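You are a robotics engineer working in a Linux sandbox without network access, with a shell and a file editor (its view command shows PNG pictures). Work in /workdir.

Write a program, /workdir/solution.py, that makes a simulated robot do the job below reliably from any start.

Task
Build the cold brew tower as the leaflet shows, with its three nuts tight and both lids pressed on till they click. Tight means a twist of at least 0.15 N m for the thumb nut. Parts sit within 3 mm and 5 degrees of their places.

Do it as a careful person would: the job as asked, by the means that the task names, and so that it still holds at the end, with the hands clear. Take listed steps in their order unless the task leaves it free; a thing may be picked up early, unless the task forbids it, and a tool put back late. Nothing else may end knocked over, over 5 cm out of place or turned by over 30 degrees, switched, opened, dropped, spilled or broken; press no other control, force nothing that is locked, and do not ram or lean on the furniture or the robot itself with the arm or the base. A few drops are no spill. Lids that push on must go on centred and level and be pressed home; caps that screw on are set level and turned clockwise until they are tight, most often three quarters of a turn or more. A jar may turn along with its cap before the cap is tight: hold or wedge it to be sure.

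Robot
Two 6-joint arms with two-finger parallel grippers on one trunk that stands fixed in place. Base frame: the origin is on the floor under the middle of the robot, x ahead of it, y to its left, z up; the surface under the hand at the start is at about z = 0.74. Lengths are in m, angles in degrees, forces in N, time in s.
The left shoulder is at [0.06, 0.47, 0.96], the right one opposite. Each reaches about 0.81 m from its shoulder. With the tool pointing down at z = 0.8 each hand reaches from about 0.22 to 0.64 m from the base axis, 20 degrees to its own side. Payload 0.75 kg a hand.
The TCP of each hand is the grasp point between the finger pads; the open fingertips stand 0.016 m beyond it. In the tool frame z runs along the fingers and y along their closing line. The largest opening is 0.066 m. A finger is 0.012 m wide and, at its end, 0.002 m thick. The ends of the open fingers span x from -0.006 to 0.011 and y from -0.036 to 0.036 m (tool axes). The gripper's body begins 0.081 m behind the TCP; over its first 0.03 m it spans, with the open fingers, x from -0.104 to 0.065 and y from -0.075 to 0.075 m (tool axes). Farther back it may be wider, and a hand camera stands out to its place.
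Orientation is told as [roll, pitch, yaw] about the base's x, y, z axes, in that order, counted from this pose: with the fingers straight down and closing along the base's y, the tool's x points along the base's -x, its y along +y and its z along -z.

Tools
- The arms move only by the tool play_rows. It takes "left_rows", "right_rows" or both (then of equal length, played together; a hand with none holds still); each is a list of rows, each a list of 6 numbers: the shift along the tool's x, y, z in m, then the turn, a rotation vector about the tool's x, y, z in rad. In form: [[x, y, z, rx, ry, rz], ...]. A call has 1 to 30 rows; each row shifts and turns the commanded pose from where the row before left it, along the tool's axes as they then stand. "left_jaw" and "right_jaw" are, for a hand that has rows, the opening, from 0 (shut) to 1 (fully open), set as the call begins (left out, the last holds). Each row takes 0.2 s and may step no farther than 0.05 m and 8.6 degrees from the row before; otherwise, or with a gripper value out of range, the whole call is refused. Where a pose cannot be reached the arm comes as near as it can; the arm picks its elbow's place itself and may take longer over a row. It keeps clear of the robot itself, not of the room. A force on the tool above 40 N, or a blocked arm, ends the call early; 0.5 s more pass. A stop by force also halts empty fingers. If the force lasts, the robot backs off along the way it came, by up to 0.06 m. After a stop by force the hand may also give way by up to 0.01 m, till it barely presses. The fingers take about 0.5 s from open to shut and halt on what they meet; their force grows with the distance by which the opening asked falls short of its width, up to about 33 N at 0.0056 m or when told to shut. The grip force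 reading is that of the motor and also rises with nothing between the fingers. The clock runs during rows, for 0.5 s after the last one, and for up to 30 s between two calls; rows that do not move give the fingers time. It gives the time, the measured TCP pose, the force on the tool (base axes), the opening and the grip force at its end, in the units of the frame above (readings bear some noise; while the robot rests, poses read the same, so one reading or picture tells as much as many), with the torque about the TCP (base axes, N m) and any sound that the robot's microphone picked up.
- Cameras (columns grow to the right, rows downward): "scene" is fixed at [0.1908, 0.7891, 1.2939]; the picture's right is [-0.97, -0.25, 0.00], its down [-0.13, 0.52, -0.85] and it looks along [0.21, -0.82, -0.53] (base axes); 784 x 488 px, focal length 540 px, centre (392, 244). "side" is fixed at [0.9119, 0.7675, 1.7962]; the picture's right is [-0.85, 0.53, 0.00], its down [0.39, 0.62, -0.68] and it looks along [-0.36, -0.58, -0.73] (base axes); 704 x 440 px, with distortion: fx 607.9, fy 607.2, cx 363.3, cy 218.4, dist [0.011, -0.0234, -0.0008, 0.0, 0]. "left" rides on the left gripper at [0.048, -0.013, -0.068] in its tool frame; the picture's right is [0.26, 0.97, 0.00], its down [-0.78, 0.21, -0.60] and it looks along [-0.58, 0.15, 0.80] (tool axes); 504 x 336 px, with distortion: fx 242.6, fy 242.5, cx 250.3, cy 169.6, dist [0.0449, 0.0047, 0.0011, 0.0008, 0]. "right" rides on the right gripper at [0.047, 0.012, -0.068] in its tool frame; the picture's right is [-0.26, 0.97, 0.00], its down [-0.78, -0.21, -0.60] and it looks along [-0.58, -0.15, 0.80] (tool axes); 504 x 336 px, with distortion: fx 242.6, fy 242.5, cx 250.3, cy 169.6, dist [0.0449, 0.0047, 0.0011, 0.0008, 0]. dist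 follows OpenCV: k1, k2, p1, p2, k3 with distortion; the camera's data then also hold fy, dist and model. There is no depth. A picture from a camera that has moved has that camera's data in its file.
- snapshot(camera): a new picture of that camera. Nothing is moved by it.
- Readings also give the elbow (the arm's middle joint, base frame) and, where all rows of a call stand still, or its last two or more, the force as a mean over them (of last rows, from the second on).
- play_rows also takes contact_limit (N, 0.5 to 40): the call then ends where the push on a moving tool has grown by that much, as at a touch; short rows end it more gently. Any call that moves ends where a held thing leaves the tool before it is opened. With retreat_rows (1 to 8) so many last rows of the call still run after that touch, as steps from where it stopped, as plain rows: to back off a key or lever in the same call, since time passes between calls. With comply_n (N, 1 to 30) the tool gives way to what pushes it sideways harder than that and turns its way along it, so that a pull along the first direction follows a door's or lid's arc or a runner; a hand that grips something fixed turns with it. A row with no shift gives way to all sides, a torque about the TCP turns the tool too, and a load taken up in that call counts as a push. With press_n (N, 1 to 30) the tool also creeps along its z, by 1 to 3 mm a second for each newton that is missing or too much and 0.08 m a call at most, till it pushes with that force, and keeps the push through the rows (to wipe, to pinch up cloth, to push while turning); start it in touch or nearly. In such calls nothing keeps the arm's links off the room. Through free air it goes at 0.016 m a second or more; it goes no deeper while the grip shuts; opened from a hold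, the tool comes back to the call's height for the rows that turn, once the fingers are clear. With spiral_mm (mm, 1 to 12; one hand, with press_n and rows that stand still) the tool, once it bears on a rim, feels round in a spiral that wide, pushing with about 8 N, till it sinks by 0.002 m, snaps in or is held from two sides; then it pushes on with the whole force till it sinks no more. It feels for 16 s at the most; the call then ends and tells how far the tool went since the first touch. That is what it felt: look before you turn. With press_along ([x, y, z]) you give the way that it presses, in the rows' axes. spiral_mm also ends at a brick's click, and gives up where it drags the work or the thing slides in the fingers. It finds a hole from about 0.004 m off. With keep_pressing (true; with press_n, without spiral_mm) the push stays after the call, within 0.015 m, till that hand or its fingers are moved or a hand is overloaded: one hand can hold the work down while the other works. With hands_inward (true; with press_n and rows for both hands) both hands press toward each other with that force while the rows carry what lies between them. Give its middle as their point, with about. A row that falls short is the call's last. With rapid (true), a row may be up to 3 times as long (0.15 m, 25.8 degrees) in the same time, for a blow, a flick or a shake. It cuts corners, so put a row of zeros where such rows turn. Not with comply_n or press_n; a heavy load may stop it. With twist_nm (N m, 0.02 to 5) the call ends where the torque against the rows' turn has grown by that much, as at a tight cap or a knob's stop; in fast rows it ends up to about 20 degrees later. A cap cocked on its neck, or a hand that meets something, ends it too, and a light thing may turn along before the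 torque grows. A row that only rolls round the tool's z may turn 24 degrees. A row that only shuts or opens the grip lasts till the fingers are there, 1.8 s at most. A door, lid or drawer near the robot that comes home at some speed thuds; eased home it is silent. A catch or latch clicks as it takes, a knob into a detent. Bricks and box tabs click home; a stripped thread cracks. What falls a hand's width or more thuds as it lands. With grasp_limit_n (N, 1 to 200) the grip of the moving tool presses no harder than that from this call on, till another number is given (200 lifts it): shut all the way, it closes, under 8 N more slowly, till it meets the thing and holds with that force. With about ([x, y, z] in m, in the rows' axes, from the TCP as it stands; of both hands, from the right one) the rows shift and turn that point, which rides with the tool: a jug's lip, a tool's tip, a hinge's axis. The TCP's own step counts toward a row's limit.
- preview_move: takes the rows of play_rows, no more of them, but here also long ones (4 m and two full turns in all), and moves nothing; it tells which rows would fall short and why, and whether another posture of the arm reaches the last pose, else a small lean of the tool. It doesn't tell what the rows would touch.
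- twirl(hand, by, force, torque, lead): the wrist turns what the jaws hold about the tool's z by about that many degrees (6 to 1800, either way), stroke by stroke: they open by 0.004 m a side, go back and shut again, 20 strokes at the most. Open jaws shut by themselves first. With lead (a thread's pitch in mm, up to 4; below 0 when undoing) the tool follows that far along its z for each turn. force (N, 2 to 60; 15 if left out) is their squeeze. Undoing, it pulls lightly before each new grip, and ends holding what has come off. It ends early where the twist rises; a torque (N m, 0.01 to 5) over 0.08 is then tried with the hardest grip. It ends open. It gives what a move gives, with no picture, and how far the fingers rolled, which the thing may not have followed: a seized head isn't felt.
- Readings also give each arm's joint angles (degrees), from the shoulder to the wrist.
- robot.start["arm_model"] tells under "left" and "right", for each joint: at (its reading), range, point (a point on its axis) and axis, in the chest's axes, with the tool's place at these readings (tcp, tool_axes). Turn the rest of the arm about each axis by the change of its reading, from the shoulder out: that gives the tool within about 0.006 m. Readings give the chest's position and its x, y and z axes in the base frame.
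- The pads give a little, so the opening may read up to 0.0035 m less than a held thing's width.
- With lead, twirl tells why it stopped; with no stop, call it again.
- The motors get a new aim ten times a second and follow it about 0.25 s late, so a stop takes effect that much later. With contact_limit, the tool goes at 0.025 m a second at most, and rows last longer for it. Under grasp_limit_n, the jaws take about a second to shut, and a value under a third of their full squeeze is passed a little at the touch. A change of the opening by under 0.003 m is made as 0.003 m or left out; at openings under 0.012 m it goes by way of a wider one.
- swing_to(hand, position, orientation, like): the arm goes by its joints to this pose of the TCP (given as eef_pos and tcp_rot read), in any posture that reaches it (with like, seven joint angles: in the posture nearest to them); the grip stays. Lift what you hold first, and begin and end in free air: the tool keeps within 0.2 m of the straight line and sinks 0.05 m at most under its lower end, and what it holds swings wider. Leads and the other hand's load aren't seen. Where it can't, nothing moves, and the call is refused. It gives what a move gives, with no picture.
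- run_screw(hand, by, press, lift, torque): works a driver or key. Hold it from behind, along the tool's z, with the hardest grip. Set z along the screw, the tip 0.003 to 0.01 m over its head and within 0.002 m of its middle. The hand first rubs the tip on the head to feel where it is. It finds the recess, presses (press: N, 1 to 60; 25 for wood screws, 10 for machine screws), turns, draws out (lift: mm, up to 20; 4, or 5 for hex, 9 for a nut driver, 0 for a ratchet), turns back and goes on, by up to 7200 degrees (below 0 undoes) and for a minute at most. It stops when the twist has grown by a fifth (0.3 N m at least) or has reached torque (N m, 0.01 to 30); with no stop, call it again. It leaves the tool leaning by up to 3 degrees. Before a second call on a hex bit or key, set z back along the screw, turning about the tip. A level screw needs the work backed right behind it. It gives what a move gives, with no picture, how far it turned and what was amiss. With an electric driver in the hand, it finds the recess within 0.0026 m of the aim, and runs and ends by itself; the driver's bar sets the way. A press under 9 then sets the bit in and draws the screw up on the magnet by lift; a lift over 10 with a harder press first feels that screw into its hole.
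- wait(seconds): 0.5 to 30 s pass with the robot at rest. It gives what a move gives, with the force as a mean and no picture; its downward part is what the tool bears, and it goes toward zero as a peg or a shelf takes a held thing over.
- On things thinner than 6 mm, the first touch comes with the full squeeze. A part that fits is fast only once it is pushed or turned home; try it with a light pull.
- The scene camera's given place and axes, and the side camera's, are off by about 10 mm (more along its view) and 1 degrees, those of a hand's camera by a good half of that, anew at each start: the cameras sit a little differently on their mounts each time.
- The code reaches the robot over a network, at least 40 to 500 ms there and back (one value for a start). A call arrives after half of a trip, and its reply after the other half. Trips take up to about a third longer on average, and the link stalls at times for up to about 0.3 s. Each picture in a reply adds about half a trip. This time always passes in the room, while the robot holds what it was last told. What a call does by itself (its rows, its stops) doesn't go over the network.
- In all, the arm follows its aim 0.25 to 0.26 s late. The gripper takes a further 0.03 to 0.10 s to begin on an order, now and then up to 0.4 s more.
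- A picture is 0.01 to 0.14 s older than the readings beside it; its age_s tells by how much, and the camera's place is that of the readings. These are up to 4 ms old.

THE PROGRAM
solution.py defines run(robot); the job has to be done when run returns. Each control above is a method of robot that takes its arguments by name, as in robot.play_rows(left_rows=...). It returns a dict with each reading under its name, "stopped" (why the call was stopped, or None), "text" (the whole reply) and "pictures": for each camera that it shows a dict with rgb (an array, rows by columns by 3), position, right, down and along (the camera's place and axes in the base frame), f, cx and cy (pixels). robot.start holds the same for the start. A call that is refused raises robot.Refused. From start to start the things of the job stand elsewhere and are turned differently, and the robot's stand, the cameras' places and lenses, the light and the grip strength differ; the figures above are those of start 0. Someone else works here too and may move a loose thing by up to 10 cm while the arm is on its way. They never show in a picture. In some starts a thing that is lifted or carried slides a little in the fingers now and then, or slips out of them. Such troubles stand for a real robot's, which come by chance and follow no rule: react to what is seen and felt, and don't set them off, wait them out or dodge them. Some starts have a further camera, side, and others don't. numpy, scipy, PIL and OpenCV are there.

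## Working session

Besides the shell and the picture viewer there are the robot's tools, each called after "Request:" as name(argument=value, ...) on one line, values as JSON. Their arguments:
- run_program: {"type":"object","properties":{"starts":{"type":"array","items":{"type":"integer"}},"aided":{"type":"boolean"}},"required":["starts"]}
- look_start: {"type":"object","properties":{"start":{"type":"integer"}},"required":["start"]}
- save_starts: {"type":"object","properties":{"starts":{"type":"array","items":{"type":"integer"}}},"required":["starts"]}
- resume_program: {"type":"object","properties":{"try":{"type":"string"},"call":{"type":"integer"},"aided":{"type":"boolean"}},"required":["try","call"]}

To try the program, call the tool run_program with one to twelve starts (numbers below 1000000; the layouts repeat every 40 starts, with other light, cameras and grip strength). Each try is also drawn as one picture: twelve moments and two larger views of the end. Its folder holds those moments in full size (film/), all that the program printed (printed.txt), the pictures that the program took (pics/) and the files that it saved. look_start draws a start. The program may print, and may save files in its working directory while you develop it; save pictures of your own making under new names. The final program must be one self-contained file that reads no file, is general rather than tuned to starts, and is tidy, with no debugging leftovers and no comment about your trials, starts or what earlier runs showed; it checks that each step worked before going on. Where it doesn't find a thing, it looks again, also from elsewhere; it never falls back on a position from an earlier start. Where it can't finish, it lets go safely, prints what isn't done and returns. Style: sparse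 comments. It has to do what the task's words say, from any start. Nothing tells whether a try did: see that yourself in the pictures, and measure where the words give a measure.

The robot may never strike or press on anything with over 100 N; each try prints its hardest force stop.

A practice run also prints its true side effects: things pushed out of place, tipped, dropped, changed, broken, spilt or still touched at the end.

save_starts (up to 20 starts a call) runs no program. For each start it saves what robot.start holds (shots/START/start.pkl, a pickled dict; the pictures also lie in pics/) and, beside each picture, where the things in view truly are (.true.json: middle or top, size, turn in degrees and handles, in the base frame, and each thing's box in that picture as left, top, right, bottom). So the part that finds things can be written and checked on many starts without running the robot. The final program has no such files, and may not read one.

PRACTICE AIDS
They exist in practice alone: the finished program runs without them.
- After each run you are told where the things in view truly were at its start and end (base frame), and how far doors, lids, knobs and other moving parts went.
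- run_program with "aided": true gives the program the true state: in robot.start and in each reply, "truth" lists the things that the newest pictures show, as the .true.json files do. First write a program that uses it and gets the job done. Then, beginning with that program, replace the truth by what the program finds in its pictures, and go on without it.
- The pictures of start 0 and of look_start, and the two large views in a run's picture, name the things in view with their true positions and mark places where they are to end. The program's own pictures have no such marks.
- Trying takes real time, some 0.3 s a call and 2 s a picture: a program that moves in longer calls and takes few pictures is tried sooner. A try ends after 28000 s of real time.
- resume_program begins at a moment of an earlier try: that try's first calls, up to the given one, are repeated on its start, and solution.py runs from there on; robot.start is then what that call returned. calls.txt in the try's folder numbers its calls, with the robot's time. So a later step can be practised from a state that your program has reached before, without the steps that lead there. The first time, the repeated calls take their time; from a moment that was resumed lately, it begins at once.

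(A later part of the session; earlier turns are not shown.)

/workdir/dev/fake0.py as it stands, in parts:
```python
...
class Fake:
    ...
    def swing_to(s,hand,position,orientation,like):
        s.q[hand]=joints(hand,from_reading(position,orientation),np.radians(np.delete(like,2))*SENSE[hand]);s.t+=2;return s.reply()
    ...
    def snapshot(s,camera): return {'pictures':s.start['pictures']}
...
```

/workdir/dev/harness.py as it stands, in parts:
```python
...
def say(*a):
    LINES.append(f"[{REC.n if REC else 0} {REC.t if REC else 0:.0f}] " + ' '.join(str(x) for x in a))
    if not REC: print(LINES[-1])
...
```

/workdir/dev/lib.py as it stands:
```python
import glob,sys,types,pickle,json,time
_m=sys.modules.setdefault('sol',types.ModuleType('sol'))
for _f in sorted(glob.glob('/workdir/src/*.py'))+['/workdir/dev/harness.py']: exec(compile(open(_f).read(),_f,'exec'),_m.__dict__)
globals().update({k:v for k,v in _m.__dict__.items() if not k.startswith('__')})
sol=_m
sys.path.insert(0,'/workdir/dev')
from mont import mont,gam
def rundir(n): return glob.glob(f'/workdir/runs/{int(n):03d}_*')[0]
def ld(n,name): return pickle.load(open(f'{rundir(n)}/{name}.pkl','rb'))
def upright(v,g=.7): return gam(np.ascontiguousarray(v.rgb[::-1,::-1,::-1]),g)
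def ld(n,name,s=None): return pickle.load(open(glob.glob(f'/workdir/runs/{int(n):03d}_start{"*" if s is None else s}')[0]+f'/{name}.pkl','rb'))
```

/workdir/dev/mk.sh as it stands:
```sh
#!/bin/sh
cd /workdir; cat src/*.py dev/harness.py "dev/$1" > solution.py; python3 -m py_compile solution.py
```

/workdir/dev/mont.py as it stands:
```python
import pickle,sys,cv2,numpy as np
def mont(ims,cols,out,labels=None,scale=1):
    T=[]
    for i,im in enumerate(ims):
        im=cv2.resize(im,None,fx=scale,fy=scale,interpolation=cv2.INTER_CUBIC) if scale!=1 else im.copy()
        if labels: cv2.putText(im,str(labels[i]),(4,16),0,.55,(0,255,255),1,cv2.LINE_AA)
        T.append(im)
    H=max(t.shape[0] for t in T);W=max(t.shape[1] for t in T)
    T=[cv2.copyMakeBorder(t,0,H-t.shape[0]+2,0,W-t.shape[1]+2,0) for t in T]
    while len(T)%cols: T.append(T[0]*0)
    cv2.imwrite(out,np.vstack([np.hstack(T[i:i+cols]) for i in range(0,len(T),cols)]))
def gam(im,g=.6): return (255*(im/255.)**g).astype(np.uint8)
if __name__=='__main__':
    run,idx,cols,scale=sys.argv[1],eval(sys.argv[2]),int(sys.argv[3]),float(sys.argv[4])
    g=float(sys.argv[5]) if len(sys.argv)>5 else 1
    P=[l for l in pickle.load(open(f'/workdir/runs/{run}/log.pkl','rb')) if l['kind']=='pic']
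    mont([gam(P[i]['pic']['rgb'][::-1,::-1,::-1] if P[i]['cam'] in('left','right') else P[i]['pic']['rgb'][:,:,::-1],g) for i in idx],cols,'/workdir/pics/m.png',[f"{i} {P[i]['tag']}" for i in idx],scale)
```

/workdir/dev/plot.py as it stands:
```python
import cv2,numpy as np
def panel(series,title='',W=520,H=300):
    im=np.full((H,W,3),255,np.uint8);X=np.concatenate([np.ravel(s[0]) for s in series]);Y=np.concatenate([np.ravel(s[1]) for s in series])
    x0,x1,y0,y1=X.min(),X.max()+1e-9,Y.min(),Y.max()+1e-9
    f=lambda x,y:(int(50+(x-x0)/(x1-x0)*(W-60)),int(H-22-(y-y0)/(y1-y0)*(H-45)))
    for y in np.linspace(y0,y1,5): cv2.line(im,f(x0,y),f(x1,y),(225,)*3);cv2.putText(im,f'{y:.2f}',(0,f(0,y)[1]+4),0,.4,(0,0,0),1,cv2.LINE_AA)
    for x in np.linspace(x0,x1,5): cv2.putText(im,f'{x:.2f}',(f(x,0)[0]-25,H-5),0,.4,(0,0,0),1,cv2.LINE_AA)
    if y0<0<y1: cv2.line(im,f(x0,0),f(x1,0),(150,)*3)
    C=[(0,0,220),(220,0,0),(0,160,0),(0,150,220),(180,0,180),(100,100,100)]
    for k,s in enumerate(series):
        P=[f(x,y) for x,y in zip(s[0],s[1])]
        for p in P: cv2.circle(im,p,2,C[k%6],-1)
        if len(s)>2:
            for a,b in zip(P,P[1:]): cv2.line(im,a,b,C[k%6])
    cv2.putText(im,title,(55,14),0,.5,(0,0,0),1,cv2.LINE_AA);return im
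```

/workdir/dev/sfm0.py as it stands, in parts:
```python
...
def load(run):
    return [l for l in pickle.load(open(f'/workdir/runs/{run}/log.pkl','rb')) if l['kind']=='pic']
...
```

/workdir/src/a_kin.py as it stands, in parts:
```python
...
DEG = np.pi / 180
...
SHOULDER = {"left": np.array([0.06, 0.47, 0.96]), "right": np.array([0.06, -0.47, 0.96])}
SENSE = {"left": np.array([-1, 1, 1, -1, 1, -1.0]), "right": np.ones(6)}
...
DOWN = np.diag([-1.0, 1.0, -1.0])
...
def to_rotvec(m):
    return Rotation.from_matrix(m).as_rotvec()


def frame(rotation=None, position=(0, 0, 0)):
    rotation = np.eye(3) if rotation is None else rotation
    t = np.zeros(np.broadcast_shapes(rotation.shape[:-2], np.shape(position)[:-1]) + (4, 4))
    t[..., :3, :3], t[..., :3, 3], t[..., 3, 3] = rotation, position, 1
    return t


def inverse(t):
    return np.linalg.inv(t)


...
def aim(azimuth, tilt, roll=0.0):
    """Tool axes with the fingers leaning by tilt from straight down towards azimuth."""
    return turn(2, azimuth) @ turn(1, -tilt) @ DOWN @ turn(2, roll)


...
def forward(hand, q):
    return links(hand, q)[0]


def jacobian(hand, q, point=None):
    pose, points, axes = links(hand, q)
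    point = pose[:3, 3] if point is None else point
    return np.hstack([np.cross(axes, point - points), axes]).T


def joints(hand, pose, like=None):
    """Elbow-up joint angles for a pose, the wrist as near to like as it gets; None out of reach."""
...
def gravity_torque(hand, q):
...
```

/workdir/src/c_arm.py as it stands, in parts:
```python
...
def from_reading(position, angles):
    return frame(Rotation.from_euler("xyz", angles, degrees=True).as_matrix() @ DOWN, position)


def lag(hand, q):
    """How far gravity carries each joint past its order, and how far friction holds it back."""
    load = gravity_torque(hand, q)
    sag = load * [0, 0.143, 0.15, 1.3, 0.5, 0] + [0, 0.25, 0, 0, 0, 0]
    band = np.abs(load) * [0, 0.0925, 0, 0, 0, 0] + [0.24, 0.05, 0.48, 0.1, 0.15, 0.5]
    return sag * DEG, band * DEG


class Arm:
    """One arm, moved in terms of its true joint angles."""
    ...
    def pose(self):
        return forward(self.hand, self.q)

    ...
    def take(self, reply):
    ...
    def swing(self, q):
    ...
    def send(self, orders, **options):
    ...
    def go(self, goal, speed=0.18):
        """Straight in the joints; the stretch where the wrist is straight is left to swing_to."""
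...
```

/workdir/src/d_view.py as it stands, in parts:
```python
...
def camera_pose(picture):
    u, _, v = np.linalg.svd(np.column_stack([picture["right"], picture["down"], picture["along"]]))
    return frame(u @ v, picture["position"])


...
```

```bash
cd /workdir/dev; cat > c5.py <<'E'
from lib import *
for s in (8,23):
    C=ld(8,'calls',s);F=sorted(glob.glob(f'/workdir/runs/008_start{s}/pics/*.json'));F=[f for f in F if 'true' not in f and '000_' not in f]
    i=0;R={'left':[],'right':[]}
    for k,name,kw,o in C:
        if name!='snapshot': last=o;continue
        h=kw['camera'];pic=json.load(open(F[i]));i+=1
        q=np.radians(np.delete(last[h+'_joint angles'],2))*SENSE[h]
        R[h].append((forward(h,q),from_reading(last[h+'_eef_pos'],last[h+'_tcp_rot']),camera_pose(pic)))
    tw=lambda E:np.c_[E[:,:3,3]*1000,np.degrees(to_rotvec(E[:,:3,:3]))]
    for h in R:
        A=np.array(R[h])
        for a,b,n in((0,1,'joints-tcp'),(0,2,'joints-cam'),(1,2,'tcp-cam')):
            E=inverse(A[:,a])@A[:,b];E=inverse(E[0])@E if b==2 else E
            print(s,h,n,tw(E).std(0))
        if h=='left': print(tw(inverse(A[:,0])@A[:,2])[:8])
E
python3 c5.py; python3 - <<'E'
import sys;sys.path.insert(0,'/workdir/dev')
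from lib import *
C=ld(8,'calls',8);print(C[4][3]);print(C[5][3].keys())
E
```

```text
8 left joints-tcp [0.28 0.29 0.26 0.05 0.06 0.04]
8 left joints-cam [0.79 0.72 0.46 0.09 0.1  0.09]
8 left tcp-cam [0.64 0.58 0.43 0.07 0.08 0.08]
[[ 47.77 -12.26 -70.03 -31.28 -24.02  72.36]
 [ 48.4  -12.31 -69.66 -31.18 -23.85  72.39]
 [ 48.88 -12.28 -69.   -31.17 -23.96  72.35]
 [ 48.27 -12.78 -69.75 -31.14 -24.05  72.22]
 [ 48.31 -13.94 -69.57 -31.15 -24.01  72.33]
 [ 47.39 -12.26 -71.05 -31.28 -23.96  72.45]
 [ 48.17 -11.94 -69.28 -31.26 -23.99  72.41]
 [ 47.95 -11.13 -68.92 -31.24 -23.78  72.34]]
8 right joints-tcp [0.23 0.25 0.26 0.04 0.04 0.06]
8 right joints-cam [0.7  0.67 0.43 0.12 0.12 0.08]
8 right tcp-cam [0.59 0.65 0.34 0.11 0.11 0.09]
23 left joints-tcp [0.29 0.29 0.33 0.05 0.05 0.05]
23 left joints-cam [1.19 0.75 0.59 0.09 0.06 0.07]
23 left tcp-cam [1.26 0.7  0.51 0.07 0.07 0.07]
[[ 45.21 -13.47 -67.72 -31.19 -24.13  72.25]
 [ 45.17 -12.91 -68.79 -31.12 -24.04  72.51]
 [ 45.72 -12.84 -68.39 -31.19 -23.9   72.43]
 [ 46.04 -10.52 -67.77 -31.29 -24.01  72.44]
 [ 46.68 -11.1  -67.86 -31.12 -24.02  72.56]
 [ 47.31 -11.22 -66.88 -31.14 -24.04  72.46]
 [ 47.04 -10.32 -67.48 -31.2  -24.15  72.42]
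 [ 45.75 -12.73 -67.48 -31.21 -23.96  72.34]]
23 right joints-tcp [0.22 0.21 0.19 0.04 0.04 0.06]
23 right joints-cam [0.6  0.82 0.52 0.11 0.09 0.09]
23 right tcp-cam [0.65 0.78 0.53 0.09 0.09 0.11]
{'stopped': None, 'time': 12.7, 'left_eef_pos': [0.5056, 0.2057, 1.0307], 'left_tcp_rot': [12.4, -42.1, -60.4], 'left_wrist_force': [-3.9, 2.1, 0.1], 'left_wrist_torque': [0.06, 0.1, 0.03], 'left_grip_width': 0.066, 'left_grip_force': 0.1, 'left_joint angles': [26.6, 6.7, 0.0, 97.9, 19.0, 34.5, -40.7], 'left_elbow': [0.144, 0.4279, 1.2509], 'right_eef_pos': [0.3349, -0.5288, 1.1018], 'right_tcp_rot': [0.0, -12.1, -11.8], 'right_wrist_force': [3.7, 0.4, 1.7], 'right_wrist_torque': [0.01, 0.08, -0.04], 'right_grip_width': 0.066, 'right_grip_force': 0.1, 'right_joint angles': [-12.2, -22.2, 0.0, 105.2, 0.1, 85.0, -0.4], 'right_elbow': [0.003, -0.458, 1.2599], "left joints allow a turn about the tool's z of": [130.0, -210.0], 'chest position': [-0.0001, 0.0, 0.96], 'chest axes': [[1.0, 0.0, 0.0], [0.0, 1.0, 0.0], [0.0, 0.0, 1.0]], 'truth': [{'name': 'tower base', 'centre': [0.535, 0.128, 0.858], 'size': [0.15, 0.15, 0.235], 'yaw': -170.0, 'tilt': 0, 'foot_top_z': [0.74, 0.975]}, {'name': 'bamboo sleeve', 'centre': [0.615, 0.519, 0.792], 'size': [0.018, 0.017, 0.095], 'yaw': 91.0, 'tilt': 0, 'foot_top_z': [0.745, 0.84]}, {'name': 'bamboo sleeve', 'centre': [0.616, 0.469, 0.792], 'size': [0.018, 0.017, 0.095], 'yaw': 91.0, 'tilt': 0, 'foot_top_z': [0.745, 0.84]}, {'name': 'bamboo sleeve', 'centre': [0.616, 0.419, 0.792], 'size': [0.018, 0.017, 0.095], 'yaw': 91.0, 'tilt': 0, 'foot_top_z': [0.745, 0.84]}, {'name': 'bamboo sleeve', 'centre': [0.617, 0.369, 0.792], 'size': [0.018, 0.017, 0.095], 'yaw': 91.0, 'tilt': 0, 'foot_top_z': [0.745, 0.84]}, {'name': 'bamboo sleeve', 'centre':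 [0.618, 0.319, 0.792], 'size': [0.018, 0.017, 0.095], 'yaw': 91.0, 'tilt': 0, 'foot_top_z': [0.745, 0.84]}, {'name': 'bamboo sleeve', 'centre': [0.618, 0.269, 0.792], 'size': [0.018, 0.017, 0.095], 'yaw': 91.0, 'tilt': 0, 'foot_top_z': [0.745, 0.84]}, {'name': 'round shelf', 'centre': [0.409, 0.47, 0.759], 'size': [0.136, 0.136, 0.008], 'yaw': -89.0, 'tilt': 0, 'foot_top_z': [0.755, 0.763]}, {'name': 'round shelf', 'centre': [0.411, 0.312, 0.759], 'size': [0.136, 0.136, 0.008], 'yaw': -89.0, 'tilt': 0, 'foot_top_z': [0.755, 0.763]}, {'name': 'cork coaster', 'centre': [0.419, -0.087, 0.751], 'size': [0.058, 0.058, 0.013], 'yaw': 34.0, 'tilt': 0, 'foot_top_z': [0.745, 0.758]}, {'name': 'coffee beaker', 'centre': [0.587, -0.11, 0.775], 'size': [0.05, 0.05, 0.06], 'yaw': -96.0, 'tilt': 0, 'foot_top_z': [0.745, 0.805]}, {'name': 'narrow brew cup', 'centre': [0.725, -0.255, 0.772], 'size': [0.046, 0.046, 0.064], 'yaw': -161.0, 'tilt': 0, 'foot_top_z': [0.74, 0.804]}, {'name': 'filter disc', 'centre': [0.473, -0.403, 0.771], 'size': [0.037, 0.037, 0.062], 'yaw': -57.0, 'tilt': 0, 'foot_top_z': [0.74, 0.801]}, {'name': 'wide water tank', 'centre': [0.509, -0.222, 0.781], 'size': [0.058, 0.058, 0.072], 'yaw': 95.0, 'tilt': 0, 'foot_top_z': [0.745, 0.817]}, {'name': 'drip needle', 'centre': [0.486, -0.29, 0.789], 'size': [0.016, 0.016, 0.089], 'yaw': 87.0, 'tilt': 2, 'foot_top_z': [0.745, 0.834]}, {'name': 'thumb nut', 'centre': [0.536, 0.472, 0.754], 'size': [0.025, 0.025, 0.018], 'yaw': 91.0, 'tilt': 0, 'foot_top_z': [0.745, 0.763]}]}
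dict_keys(['stopped', 'taken', 'truth'])
```

```bash
cd /workdir; cat > dev/x3.py <<'E'
PARK = {h: np.radians([s * 12, -22, 105, 0, 85, 0]) for h, s in (("left", 1), ("right", -1))}
@harnessed
def run(robot):
    arms = [Arm(robot, h) for h in SHOULDER]
    arms[0].partner, arms[1].partner = arms[1], arms[0]
    for arm in arms:
        arm.swing(arm.q - [0, max(0.02, (1.06 - arm.pose[2, 3]) / 0.45), 0, 0, 0, 0])
    for arm in arms: arm.go(PARK[arm.hand])
    rng = np.random.default_rng(int(robot.start['left_eef_pos'][0] * 1e4))
    def do(a, tag, order, n=1, still=0):
        a.send(np.vstack([np.linspace(a.order, order, n + 1)[1:]] + [order] * still))
        pic = robot.snapshot(camera=a.hand)['pictures'][a.hand]
        KEEP.append((tag, a.hand, order.copy(), a.reading.copy(), camera_pose(pic), n, still))
    a = arms[0]
    a.go(joints(a.hand, frame(aim(-0.3, 50 * DEG), SHOULDER[a.hand] + [0.5, -0.2, 0.1])))
    step = np.array([.04, .04, .08, .1, .1, .1]) * DEG
    for s in [1] * 20 + [-1] * 24: do(a, 'ramp', a.order + s * step)
    for k in range(4): do(a, 'still', a.order, 5)
    a = arms[1]
    a.go(joints(a.hand, frame(aim(0.0, 30 * DEG), SHOULDER[a.hand] + [0.42, 0, 0.05])))
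    o = a.order.copy()
    for k in range(50): do(a, 'step', o + rng.normal(0, 1, 6) * DEG * [.6, .6, 1, 1, 1, 1], [1, 4][k % 2], [0, 3][k // 2 % 2])
E
dev/mk.sh x3.py
```

```text
(no output)
```

Request:
run_program(starts=[23,8])

```text
start 23: the program ran to its end; ended at 216 s after 202 calls; force stops 0; side effects: none; picture: runs/011_start23/film.png
truly, at the start (base frame, m): tower base middle [0.42, -0.015, 0.858], turned 83.0 degrees; bamboo sleeve middle [0.57, 0.436, 0.792], turned 89.0 degrees; bamboo sleeve middle [0.569, 0.386, 0.792], turned 89.0 degrees; bamboo sleeve middle [0.569, 0.336, 0.792], turned 89.0 degrees; bamboo sleeve middle [0.568, 0.286, 0.792], turned 89.0 degrees; bamboo sleeve middle [0.568, 0.236, 0.792], turned 89.0 degrees; bamboo sleeve middle [0.567, 0.186, 0.792], turned 89.0 degrees; round shelf middle [0.362, 0.392, 0.759], turned -91.0 degrees; round shelf middle [0.361, 0.234, 0.759], turned -91.0 degrees; cork coaster middle [0.279, -0.226, 0.751], turned -28.0 degrees; coffee beaker middle [0.566, -0.192, 0.775], turned -120.0 degrees; narrow brew cup middle [0.641, -0.346, 0.772], turned 89.0 degrees; filter disc middle [0.443, -0.308, 0.776], turned -44.0 degrees; wide water tank middle [0.506, -0.408, 0.781], turned 147.0 degrees; drip needle middle [0.431, -0.424, 0.789], turned 90.0 degrees; thumb nut middle [0.489, 0.392, 0.754], turned 89.0 degrees
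truly, at the end (base frame, m): tower base middle [0.42, -0.015, 0.858], turned 83.0 degrees; bamboo sleeve middle [0.57, 0.436, 0.792], turned 89.0 degrees; bamboo sleeve middle [0.569, 0.386, 0.792], turned 89.0 degrees; bamboo sleeve middle [0.569, 0.336, 0.792], turned 89.0 degrees; bamboo sleeve middle [0.568, 0.286, 0.792], turned 89.0 degrees; bamboo sleeve middle [0.568, 0.236, 0.792], turned 89.0 degrees; bamboo sleeve middle [0.567, 0.186, 0.792], turned 89.0 degrees; round shelf middle [0.362, 0.392, 0.759], turned -91.0 degrees; round shelf middle [0.361, 0.234, 0.759], turned -91.0 degrees; cork coaster middle [0.279, -0.226, 0.751], turned -28.0 degrees; coffee beaker middle [0.566, -0.192, 0.775], turned -120.0 degrees; narrow brew cup middle [0.641, -0.346, 0.772], turned 89.0 degrees; filter disc middle [0.443, -0.308, 0.776], turned -44.0 degrees; wide water tank middle [0.506, -0.408, 0.781], turned 147.0 degrees; drip needle middle [0.431, -0.424, 0.789], turned 90.0 degrees; thumb nut middle [0.489, 0.392, 0.754], turned 89.0 degrees
[202 215] real 134 cpu 1

start 8: the program ran to its end; ended at 213 s after 202 calls; force stops 0; side effects: none; picture: runs/011_start8/film.png
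truly, at the start (base frame, m): tower base middle [0.535, 0.128, 0.858], turned -170.0 degrees; bamboo sleeve middle [0.615, 0.519, 0.792], turned 91.0 degrees; bamboo sleeve middle [0.616, 0.469, 0.792], turned 91.0 degrees; bamboo sleeve middle [0.616, 0.419, 0.792], turned 91.0 degrees; bamboo sleeve middle [0.617, 0.369, 0.792], turned 91.0 degrees; bamboo sleeve middle [0.618, 0.319, 0.792], turned 91.0 degrees; bamboo sleeve middle [0.618, 0.269, 0.792], turned 91.0 degrees; round shelf middle [0.409, 0.47, 0.759], turned -89.0 degrees; round shelf middle [0.411, 0.312, 0.759], turned -89.0 degrees; cork coaster middle [0.419, -0.087, 0.751], turned 34.0 degrees; coffee beaker middle [0.587, -0.11, 0.775], turned -96.0 degrees; narrow brew cup middle [0.725, -0.255, 0.772], turned -161.0 degrees; filter disc middle [0.473, -0.403, 0.771], turned -57.0 degrees; wide water tank middle [0.509, -0.222, 0.781], turned 95.0 degrees; drip needle middle [0.486, -0.29, 0.789], turned 87.0 degrees; thumb nut middle [0.536, 0.472, 0.754], turned 91.0 degrees
truly, at the end (base frame, m): tower base middle [0.535, 0.128, 0.858], turned -170.0 degrees; bamboo sleeve middle [0.615, 0.519, 0.792], turned 91.0 degrees; bamboo sleeve middle [0.616, 0.469, 0.792], turned 91.0 degrees; bamboo sleeve middle [0.616, 0.419, 0.792], turned 91.0 degrees; bamboo sleeve middle [0.617, 0.369, 0.792], turned 91.0 degrees; bamboo sleeve middle [0.618, 0.319, 0.792], turned 91.0 degrees; bamboo sleeve middle [0.618, 0.269, 0.792], turned 91.0 degrees; round shelf middle [0.409, 0.47, 0.759], turned -89.0 degrees; round shelf middle [0.411, 0.312, 0.759], turned -89.0 degrees; cork coaster middle [0.419, -0.087, 0.751], turned 34.0 degrees; coffee beaker middle [0.587, -0.11, 0.775], turned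 -96.0 degrees; narrow brew cup middle [0.725, -0.255, 0.772], turned -161.0 degrees; filter disc middle [0.473, -0.403, 0.771], turned -57.0 degrees; wide water tank middle [0.509, -0.222, 0.781], turned 95.0 degrees; drip needle middle [0.486, -0.29, 0.789], turned 87.0 degrees; thumb nut middle [0.536, 0.472, 0.754], turned 91.0 degrees
[202 212] real 133 cpu 1
```

```bash
cd /workdir/dev; cat > a4.py <<'E'
from lib import *
from plot import panel
ims=[];ims2=[]
for s in (23,8):
    K=ld(11,'keep',s)
    for h,tags in (('left',('ramp','still')),('right',('step',))):
        R=[k for k in K if k[1]==h]
        M=np.array([inverse(forward(h,k[3]))@k[4] for k in R]);m=frame(Rotation.from_matrix(M[:,:3,:3]).mean().as_matrix(),M[:,:3,3].mean(0))
        q=np.degrees([joints(h,k[4]@inverse(m),k[3]) for k in R]);o=np.degrees([k[2] for k in R]);r=np.degrees([k[3] for k in R])
        sag,band=lag(h,np.radians(o[0]));print(s,h,o[0],np.degrees(sag),np.degrees(band),gravity_torque(h,np.radians(o[0])))
        for j in range(6):
            if h=='left': ims.append(panel([(o[:,j],r[:,j]),(o[:,j],q[:,j],1)],f'{s} j{j}',320,240))
            else:
                d=o[1:,j]-q[:-1,j]+np.degrees(sag[j]);y=(q-o)[1:,j]-np.degrees(sag[j]);c=np.arange(1,50)%4
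                ims2.append(panel([(d[c==i],y[c==i]) for i in range(4)],f'{s} j{j} lag vs pull',320,240))
mont(ims+ims2,6,'/workdir/pics/m.png')
E
python3 a4.py
```

```text
23 left [-23.83   6.01  94.69  10.66  28.17 -13.71] [ 0.    1.04  0.58 -0.07  0.24  0.  ] [0.24 0.56 0.48 0.1  0.15 0.5 ] [ 0.    5.53  3.89 -0.05  0.47  0.  ]
23 right [ -0.13  -5.41 110.9    0.28  43.84   1.07] [ 0.    0.85  0.55 -0.    0.16  0.  ] [0.24 0.44 0.48 0.1  0.15 0.5 ] [ 0.    4.22  3.65 -0.    0.32  0.  ]
8 left [-23.83   6.01  94.69  10.66  28.17 -13.71] [ 0.    1.04  0.58 -0.07  0.24  0.  ] [0.24 0.56 0.48 0.1  0.15 0.5 ] [ 0.    5.53  3.89 -0.05  0.47  0.  ]
8 right [  0.45  -4.93 110.52   0.92  45.94   0.38] [ 0.    0.86  0.54 -0.01  0.15  0.  ] [0.24 0.44 0.48 0.1  0.15 0.5 ] [ 0.    4.24  3.63 -0.01  0.29  0.  ]
```

View /workdir/pics/m.png

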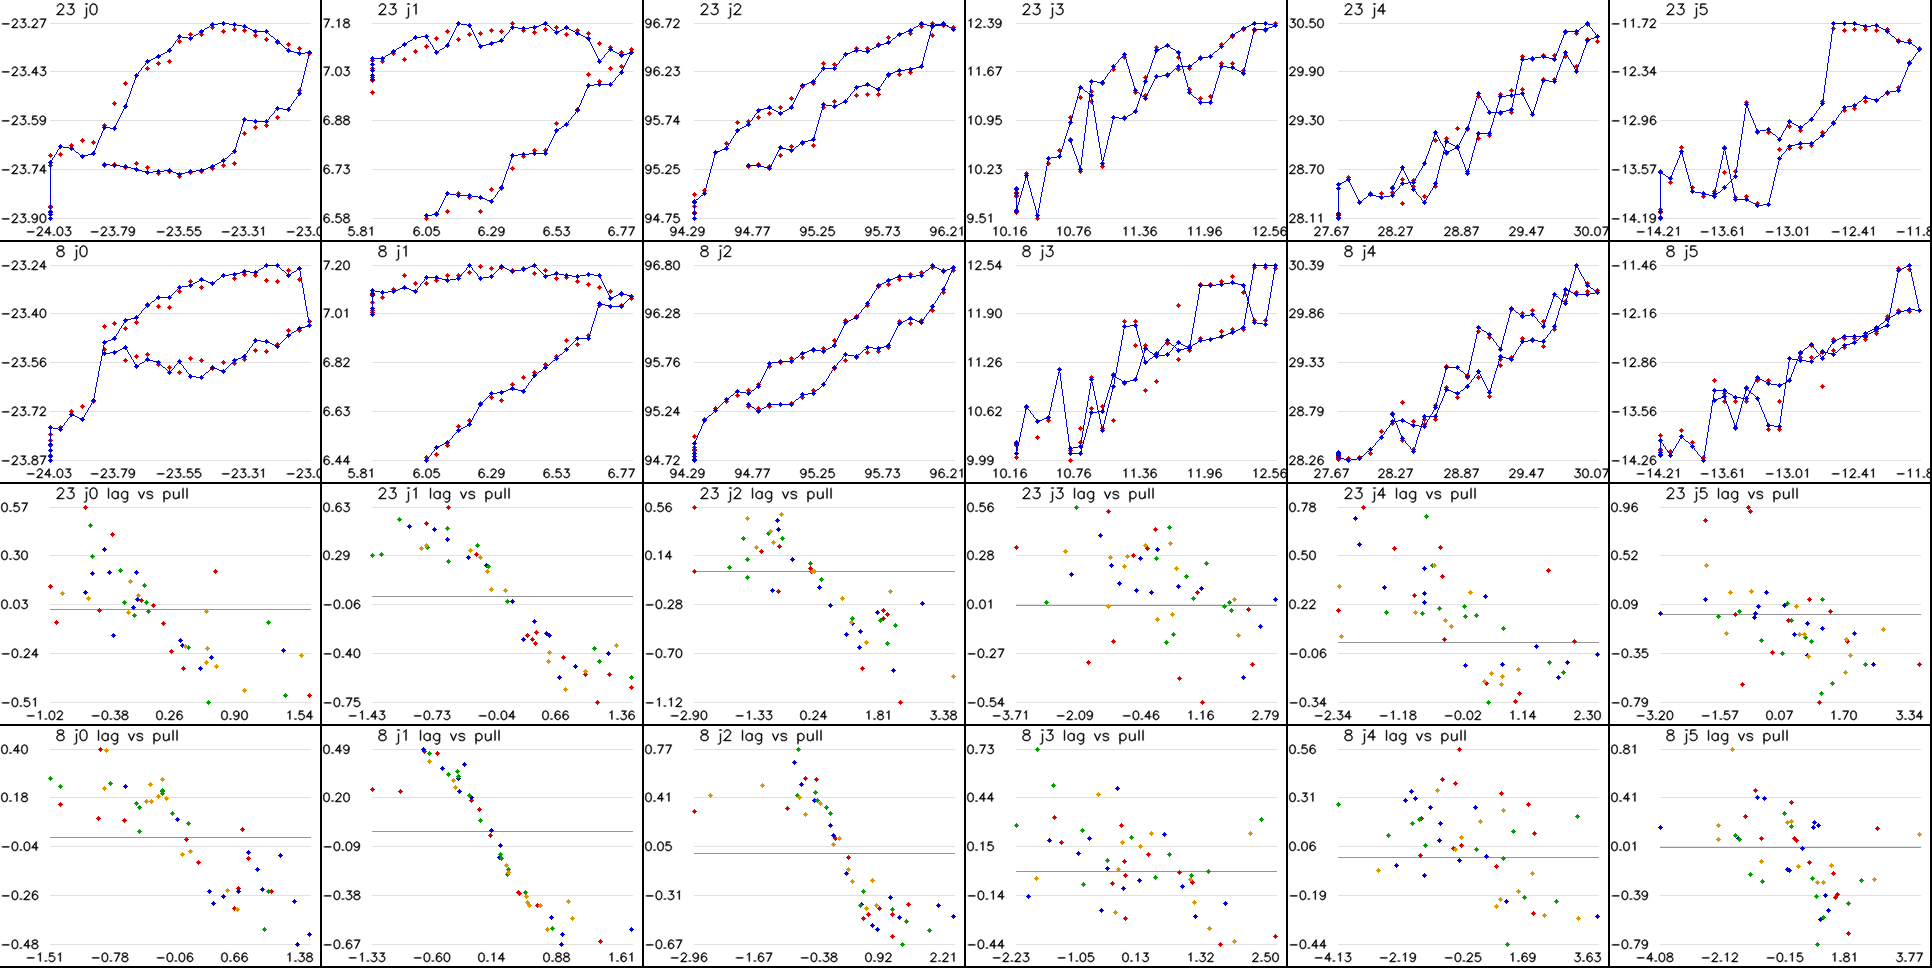

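```bash
cd /workdir/dev; cat > a5.py <<'E'
from lib import *
s=8;K=ld(11,'keep',s);h='left'
R=[k for k in K if k[1]==h]
M=np.array([inverse(forward(h,k[3]))@k[4] for k in R]);m=frame(Rotation.from_matrix(M[:,:3,:3]).mean().as_matrix(),M[:,:3,3].mean(0))
q=np.array([joints(h,k[4]@inverse(m),k[3]) for k in R]);o=np.array([k[2] for k in R])
C=[c for c in ld(11,'calls',s) if c[1]=='play_rows' and 'left_rows' in c[2]][-48:]
for i in range(1,48):
    e=q[i]-o[i]-lag(h,o[i])[0];J=jacobian(h,o[i]);d=J@(q[i]-q[i-1]-(o[i]-o[i-1]))
    print(i,np.degrees(e),d[:3]*1000,np.degrees(d[3:]),C[i][3]['left_wrist_torque'],C[i][3]['left_wrist_force'],round(C[i][3]['time']-C[i-1][3]['time'],1))
E
python3 a5.py
```

```text
1 [ 0.26 -0.6  -0.12 -0.52 -0.01  0.26] [ 0.92 -1.15  2.07] [-0.3  -0.41 -0.07] [-0.02, 0.09, 0.03] [-1.1, 0.0, 0.7] 1.7
2 [ 0.24 -0.62 -0.12  0.26 -0.25 -0.29] [0.89 0.58 1.17] [ 0.17 -0.43  0.13] [0.02, 0.07, -0.01] [1.0, 0.6, 1.6] 1.7
3 [ 0.14 -0.62 -0.2  -0.52  0.03  0.18] [-1.17 -1.72 -0.44] [-0.26  0.39 -0.19] [-0.04, -0.08, 0.0] [-1.8, 0.7, 0.2] 1.7
4 [ 0.12 -0.63 -0.28 -0.04 -0.06 -0.06] [0.66 0.33 1.19] [ 0.17 -0.31  0.02] [0.03, 0.08, 0.01] [0.6, -0.1, 1.8] 1.7
5 [ 0.07 -0.6  -0.26  0.65  0.13 -0.56] [-0.04  0.85 -0.83] [0.36 0.07 0.16] [-0.03, -0.05, -0.05] [-1.7, 1.4, 1.0] 1.7
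6 [-0.01 -0.59 -0.32  0.56 -0.01 -0.66] [ 0.13 -1.08  0.81] [-0.25 -0.12 -0.02] [0.04, 0.1, 0.0] [1.0, 0.2, 2.2] 1.7
7 [-0.01 -0.63 -0.31 -0.02 -0.03  0.21] [-0.47 -0.87  0.14] [ 0.11 -0.01 -0.45] [-0.02, 0.08, 0.01] [0.1, -0.4, 2.2] 1.7
8 [-0.1  -0.65 -0.2  -0.01  0.03  0.08] [-0.78 -0.53 -0.77] [-0.03  0.16  0.  ] [-0.05, -0.04, 0.02] [-0.7, 0.5, 0.8] 1.7
9 [-0.14 -0.71 -0.14  0.07 -0.3  -0.04] [ 0.26 -0.61  0.92] [-0.15 -0.29 -0.05] [0.07, 0.06, -0.01] [0.6, -0.8, 2.2] 1.7
10 [-0.15 -0.69 -0.25 -0.16 -0.01  0.01] [-0.38 -0.14 -0.22] [-0.08  0.26  0.07] [-0.07, -0.03, 0.03] [-0.3, 0.4, 2.7] 1.7
11 [-0.2  -0.69 -0.23 -0.22 -0.13 -0.14] [-0.04 -0.72  0.28] [-0.21 -0.05  0.03] [-0.05, 0.05, 0.08] [0.5, -0.8, 0.7] 1.6
12 [-0.21 -0.7  -0.31 -0.23 -0.04 -0.11] [ 0.04 -0.03  0.44] [ 0.01  0.   -0.  ] [-0.08, 0.07, 0.04] [-0.6, -0.1, 2.0] 1.7
13 [-0.23 -0.7  -0.36 -0.31 -0.12 -0.16] [ 0.16 -0.55  0.61] [-0.16 -0.08  0.  ] [-0.13, 0.02, 0.03] [-0.6, -1.0, 1.3] 1.7
14 [-0.22 -0.7  -0.21 -0.38 -0.23 -0.14] [-0.26  0.04 -0.95] [-0.03  0.07 -0.01] [-0.1, 0.0, 0.02] [-0.5, 0.0, 0.7] 1.7
15 [-0.26 -0.74 -0.24 -0.42 -0.17 -0.15] [-0.26 -0.36  0.44] [-0.05  0.01 -0.01] [-0.12, 0.02, 0.09] [-0.3, 0.0, 1.2] 1.6
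16 [-0.32 -0.65 -0.36 -0.46  0.14 -0.13] [-0.29 -0.31 -0.77] [0.1  0.26 0.  ] [-0.16, -0.03, 0.03] [-0.4, -0.4, 0.3] 1.7
17 [-0.32 -0.7  -0.27  0.26 -0.02 -0.13] [0.46 0.98 0.44] [ 0.59 -0.38 -0.2 ] [-0.07, -0.03, -0.01] [0.2, -0.2, 2.4] 1.7
18 [-0.34 -0.74 -0.17  0.15 -0.12 -0.19] [-0.34 -0.33 -0.17] [-0.17  0.02  0.03] [0.02, 0.11, 0.0] [0.4, 0.1, 1.7] 1.6
19 [-0.37 -0.74 -0.01  0.05 -0.19 -0.3 ] [-0.54 -0.3  -1.04] [-0.14  0.13  0.05] [-0.13, -0.03, 0.05] [-1.1, 1.2, 0.7] 1.7
20 [-0.15 -0.69  0.03 -0.62 -0.02  0.45] [-0.14  1.22 -1.46] [ 0.05  0.35 -0.09] [-0.03, 0.01, 0.0] [-0.4, -0.7, 0.4] 1.7
21 [-0.13 -0.67  0.18 -0.48  0.3   0.48] [-0.89  1.05 -2.1 ] [0.35 0.38 0.04] [-0.06, -0.04, 0.0] [-4.2, 0.7, -1.2] 1.7
22 [-0.06 -0.54  0.15  0.1  -0.02 -0.21] [1.57 0.91 0.02] [-0.08 -0.28  0.34] [0.04, 0.09, -0.02] [-1.2, 0.6, 0.5] 1.6
23 [-0.02 -0.49  0.21  0.23  0.18 -0.17] [-0.27  0.91 -1.32] [0.28 0.21 0.02] [-0.03, -0.05, -0.05] [-2.5, 2.2, -1.4] 1.7
24 [ 0.   -0.46  0.29  0.3  -0.07 -0.18] [ 0.36 -0.03 -0.32] [-0.   -0.13 -0.04] [0.08, 0.04, 0.02] [-1.1, 0.9, -0.5] 1.7
25 [ 0.04 -0.42  0.33  0.39  0.16 -0.07] [-0.28  0.87 -1.24] [ 0.29  0.22 -0.  ] [-0.02, -0.09, -0.04] [-3.2, 1.3, -1.5] 1.7
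26 [ 0.07 -0.37  0.35  0.49  0.23  0.02] [ 0.04  0.51 -0.8 ] [ 0.22  0.07 -0.04] [0.07, 0.02, -0.03] [-2.2, 1.0, -1.6] 1.7
27 [ 0.11 -0.34  0.24 -0.23  0.42  0.05] [-0.37 -0.63 -0.12] [-0.58  0.36  0.21] [-0.01, -0.07, 0.03] [-4.2, 1.3, -1.6] 1.7
28 [ 0.13 -0.26  0.17 -0.06  0.07 -0.09] [ 1.18 -0.28  0.7 ] [-0.09 -0.33  0.  ] [-0.02, -0.05, 0.03] [-1.0, -0.2, -1.1] 1.9
29 [ 0.18 -0.23  0.19 -0.12  0.33  0.21] [-0.38  0.76 -1.07] [ 0.3   0.23 -0.08] [-0.08, -0.1, 0.01] [-3.1, 1.5, -2.8] 1.6
30 [ 0.2  -0.2   0.03 -0.04  0.51  0.19] [0.34 0.33 0.52] [0.08 0.01 0.05] [0.02, -0.06, -0.05] [-2.8, 1.8, -1.8] 1.8
31 [ 0.23 -0.14  0.05  0.16  0.07 -0.11] [ 1.11 -0.06  0.52] [-0.19 -0.34  0.1 ] [0.03, 0.09, -0.01] [-0.1, 2.1, -0.2] 1.7
32 [ 0.24 -0.14  0.14 -0.15  0.28 -0.08] [-0.85  0.04 -1.4 ] [-0.13  0.39  0.09] [0.04, -0.04, 0.0] [-2.0, 0.9, -1.5] 1.8
33 [ 0.28 -0.11  0.18 -0.08  0.37  0.05] [-0.05  0.6  -0.86] [ 0.22  0.1  -0.04] [-0.01, -0.02, 0.05] [-1.6, 0.7, -2.2] 1.8
34 [ 0.29 -0.02  0.18  0.1   0.03  0.23] [ 0.95 -0.15  0.11] [ 0.19 -0.33 -0.2 ] [0.03, 0.1, 0.02] [0.0, 1.3, -0.7] 1.7
35 [ 0.29 -0.03  0.26 -0.26 -0.08  0.04] [-0.32 -0.58 -0.36] [-0.49  0.16  0.17] [0.02, 0.06, 0.04] [1.0, -0.1, -0.8] 1.6
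36 [ 0.32  0.01  0.32 -0.18  0.03  0.15] [-0.14  0.6  -1.02] [ 0.24  0.12 -0.03] [-0.06, -0.08, -0.02] [-2.9, 0.8, -2.1] 1.7
37 [ 0.3   0.06  0.15 -0.61  0.18  0.35] [-0.08 -0.84  0.27] [-0.21  0.15 -0.04] [0.01, 0.03, 0.04] [-1.8, 0.6, -1.4] 1.6
38 [ 0.33  0.1   0.15 -0.51  0.28  0.44] [ 0.07  0.5  -0.61] [ 0.22  0.06 -0.03] [0.0, -0.06, 0.03] [-1.4, 0.3, -2.5] 1.7
39 [ 0.19  0.08  0.26  0.68  0.2  -0.45] [ 0.13  0.49 -0.1 ] [ 0.41 -0.25  0.17] [0.06, 0.1, -0.01] [1.5, 0.1, -1.5] 1.7
40 [ 0.16  0.14  0.25  0.15  0.17 -0.15] [-0.26 -1.06 -0.53] [-0.25  0.16 -0.11] [-0.05, 0.01, 0.03] [-1.4, 0.4, -1.1] 1.7
41 [0.22 0.16 0.22 0.19 0.17 0.08] [ 0.36  0.5  -0.01] [ 0.22 -0.08 -0.1 ] [0.01, 0.11, -0.05] [0.8, 0.3, -1.2] 1.8
42 [ 0.21  0.2   0.19  0.5   0.25 -0.08] [ 0.19  0.41 -0.21] [ 0.18 -0.01  0.05] [-0.01, -0.04, 0.0] [-1.7, 1.5, -2.1] 1.7
43 [ 0.26  0.25  0.02 -0.02  0.38  0.23] [ 0.14 -0.42  0.4 ] [-0.23  0.13 -0.03] [-0.04, -0.04, -0.03] [-1.0, 0.8, -2.4] 1.7
44 [ 0.2   0.24 -0.09  0.11  0.42  0.06] [ 0.09 -0.35  0.83] [-0.03 -0.07  0.03] [-0.01, -0.04, -0.03] [-0.3, 1.5, -0.8] 2.5
45 [ 0.18  0.23 -0.16  0.12  0.44  0.05] [ 0.09 -0.22  0.6 ] [-0.03 -0.06 -0.01] [0.0, 0.01, -0.06] [-0.7, 0.4, -1.5] 2.4
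46 [ 0.16  0.18 -0.12  0.13  0.4   0.02] [-0.21 -0.12  0.26] [-0.03 -0.04 -0.01] [-0.01, -0.01, -0.04] [0.2, 0.9, -1.3] 2.5
47 [ 0.15  0.15 -0.15  0.13  0.41  0.02] [-0.01 -0.11  0.47] [-0.02 -0.04 -0.01] [0.05, -0.01, -0.05] [-0.2, 0.9, -0.9] 2.5
```

```bash
cd /workdir; cat > dev/x3.py <<'E'
PARK = {h: np.radians([s * 12, -22, 105, 0, 85, 0]) for h, s in (("left", 1), ("right", -1))}
@harnessed
def run(robot):
    arms = [Arm(robot, h) for h in SHOULDER]
    arms[0].partner, arms[1].partner = arms[1], arms[0]
    for arm in arms:
        arm.swing(arm.q - [0, max(0.02, (1.06 - arm.pose[2, 3]) / 0.45), 0, 0, 0, 0])
    for arm in arms: arm.go(PARK[arm.hand])
    a = arms[0]
    a.go(joints(a.hand, frame(aim(-0.3, 50 * DEG), SHOULDER[a.hand] + [0.5, -0.2, 0.1])))
    step = np.array([.08, .1, .1, .1, .1, .1]) * DEG
    def swing(order):
        pose = forward(a.hand, order)
        angles = Rotation.from_matrix(pose[:3, :3] @ DOWN.T).as_euler("xyz", degrees=True)
        a.take(robot.swing_to(hand=a.hand, position=pose[:3, 3].tolist(), orientation=angles.tolist(), like=np.insert(np.degrees(order) * SENSE[a.hand], 2, 0).tolist()))
        a.order = order
    modes = {'swing': swing, 'contact': lambda o: a.send(np.array([o]), contact_limit=40), 'comply': lambda o: a.send(np.array([o]), comply_n=30),
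             'rapid': lambda o: a.send(np.array([o]), rapid=True), 'five': lambda o: a.send(np.linspace(a.order, o, 6)[1:])}
    o = a.order.copy()
    for tag, f in modes.items():
        swing(o)
        for s in [1] * 18 + [-1] * 18:
            try: f(a.order + s * step)
            except Exception as e: say(tag, repr(e)); break
            KEEP.append((tag, a.order.copy(), a.reading.copy(), robot.t))
E
dev/mk.sh x3.py; cat > dev/a6.py <<'E'
from lib import *
from plot import panel
K=ld(12,'keep');ims=[]
for tag in dict.fromkeys(k[0] for k in K):
    R=[k for k in K if k[0]==tag];o=np.degrees([k[1] for k in R]);r=np.degrees([k[2] for k in R]);print(tag,np.diff([k[3] for k in R]).mean())
    for j in range(6): ims.append(panel([(o[:,j],r[:,j],1)],f'{tag} j{j}',300,200))
mont(ims,6,'/workdir/pics/m.png')
E
```

```text
(no output)
```

Request:
run_program(starts=[23])

```text
start 23: the program ran to its end; ended at 250 s after 190 calls; force stops 0; side effects: none; picture: runs/012_start23/film.png
truly, at the start (base frame, m): tower base middle [0.42, -0.015, 0.858], turned 83.0 degrees; bamboo sleeve middle [0.57, 0.436, 0.792], turned 89.0 degrees; bamboo sleeve middle [0.569, 0.386, 0.792], turned 89.0 degrees; bamboo sleeve middle [0.569, 0.336, 0.792], turned 89.0 degrees; bamboo sleeve middle [0.568, 0.286, 0.792], turned 89.0 degrees; bamboo sleeve middle [0.568, 0.236, 0.792], turned 89.0 degrees; bamboo sleeve middle [0.567, 0.186, 0.792], turned 89.0 degrees; round shelf middle [0.362, 0.392, 0.759], turned -91.0 degrees; round shelf middle [0.361, 0.234, 0.759], turned -91.0 degrees; cork coaster middle [0.279, -0.226, 0.751], turned -28.0 degrees; coffee beaker middle [0.566, -0.192, 0.775], turned -120.0 degrees; narrow brew cup middle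 [0.641, -0.346, 0.772], turned 89.0 degrees; filter disc middle [0.443, -0.308, 0.776], turned -44.0 degrees; wide water tank middle [0.506, -0.408, 0.781], turned 147.0 degrees; drip needle middle [0.431, -0.424, 0.789], turned 90.0 degrees; thumb nut middle [0.489, 0.392, 0.754], turned 89.0 degrees
truly, at the end (base frame, m): tower base middle [0.42, -0.015, 0.858], turned 83.0 degrees; bamboo sleeve middle [0.57, 0.436, 0.792], turned 89.0 degrees; bamboo sleeve middle [0.569, 0.386, 0.792], turned 89.0 degrees; bamboo sleeve middle [0.569, 0.336, 0.792], turned 89.0 degrees; bamboo sleeve middle [0.568, 0.286, 0.792], turned 89.0 degrees; bamboo sleeve middle [0.568, 0.236, 0.792], turned 89.0 degrees; bamboo sleeve middle [0.567, 0.186, 0.792], turned 89.0 degrees; round shelf middle [0.362, 0.392, 0.759], turned -91.0 degrees; round shelf middle [0.361, 0.234, 0.759], turned -91.0 degrees; cork coaster middle [0.279, -0.226, 0.751], turned -28.0 degrees; coffee beaker middle [0.566, -0.192, 0.775], turned -120.0 degrees; narrow brew cup middle [0.641, -0.346, 0.772], turned 89.0 degrees; filter disc middle [0.443, -0.308, 0.776], turned -44.0 degrees; wide water tank middle [0.506, -0.408, 0.781], turned 147.0 degrees; drip needle middle [0.431, -0.424, 0.789], turned 90.0 degrees; thumb nut middle [0.489, 0.392, 0.754], turned 89.0 degrees
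[190 250] real 135 cpu 1
```

```bash
cd /workdir/dev; python3 a6.py; grep -v taken ../runs/012*/say.txt | head
```

```text
swing 1.1228571428571428
contact 1.1457142857142857
comply 1.137142857142857
rapid 1.1371428571428566
five 1.917142857142857
[190 250] real 135 cpu 1
```

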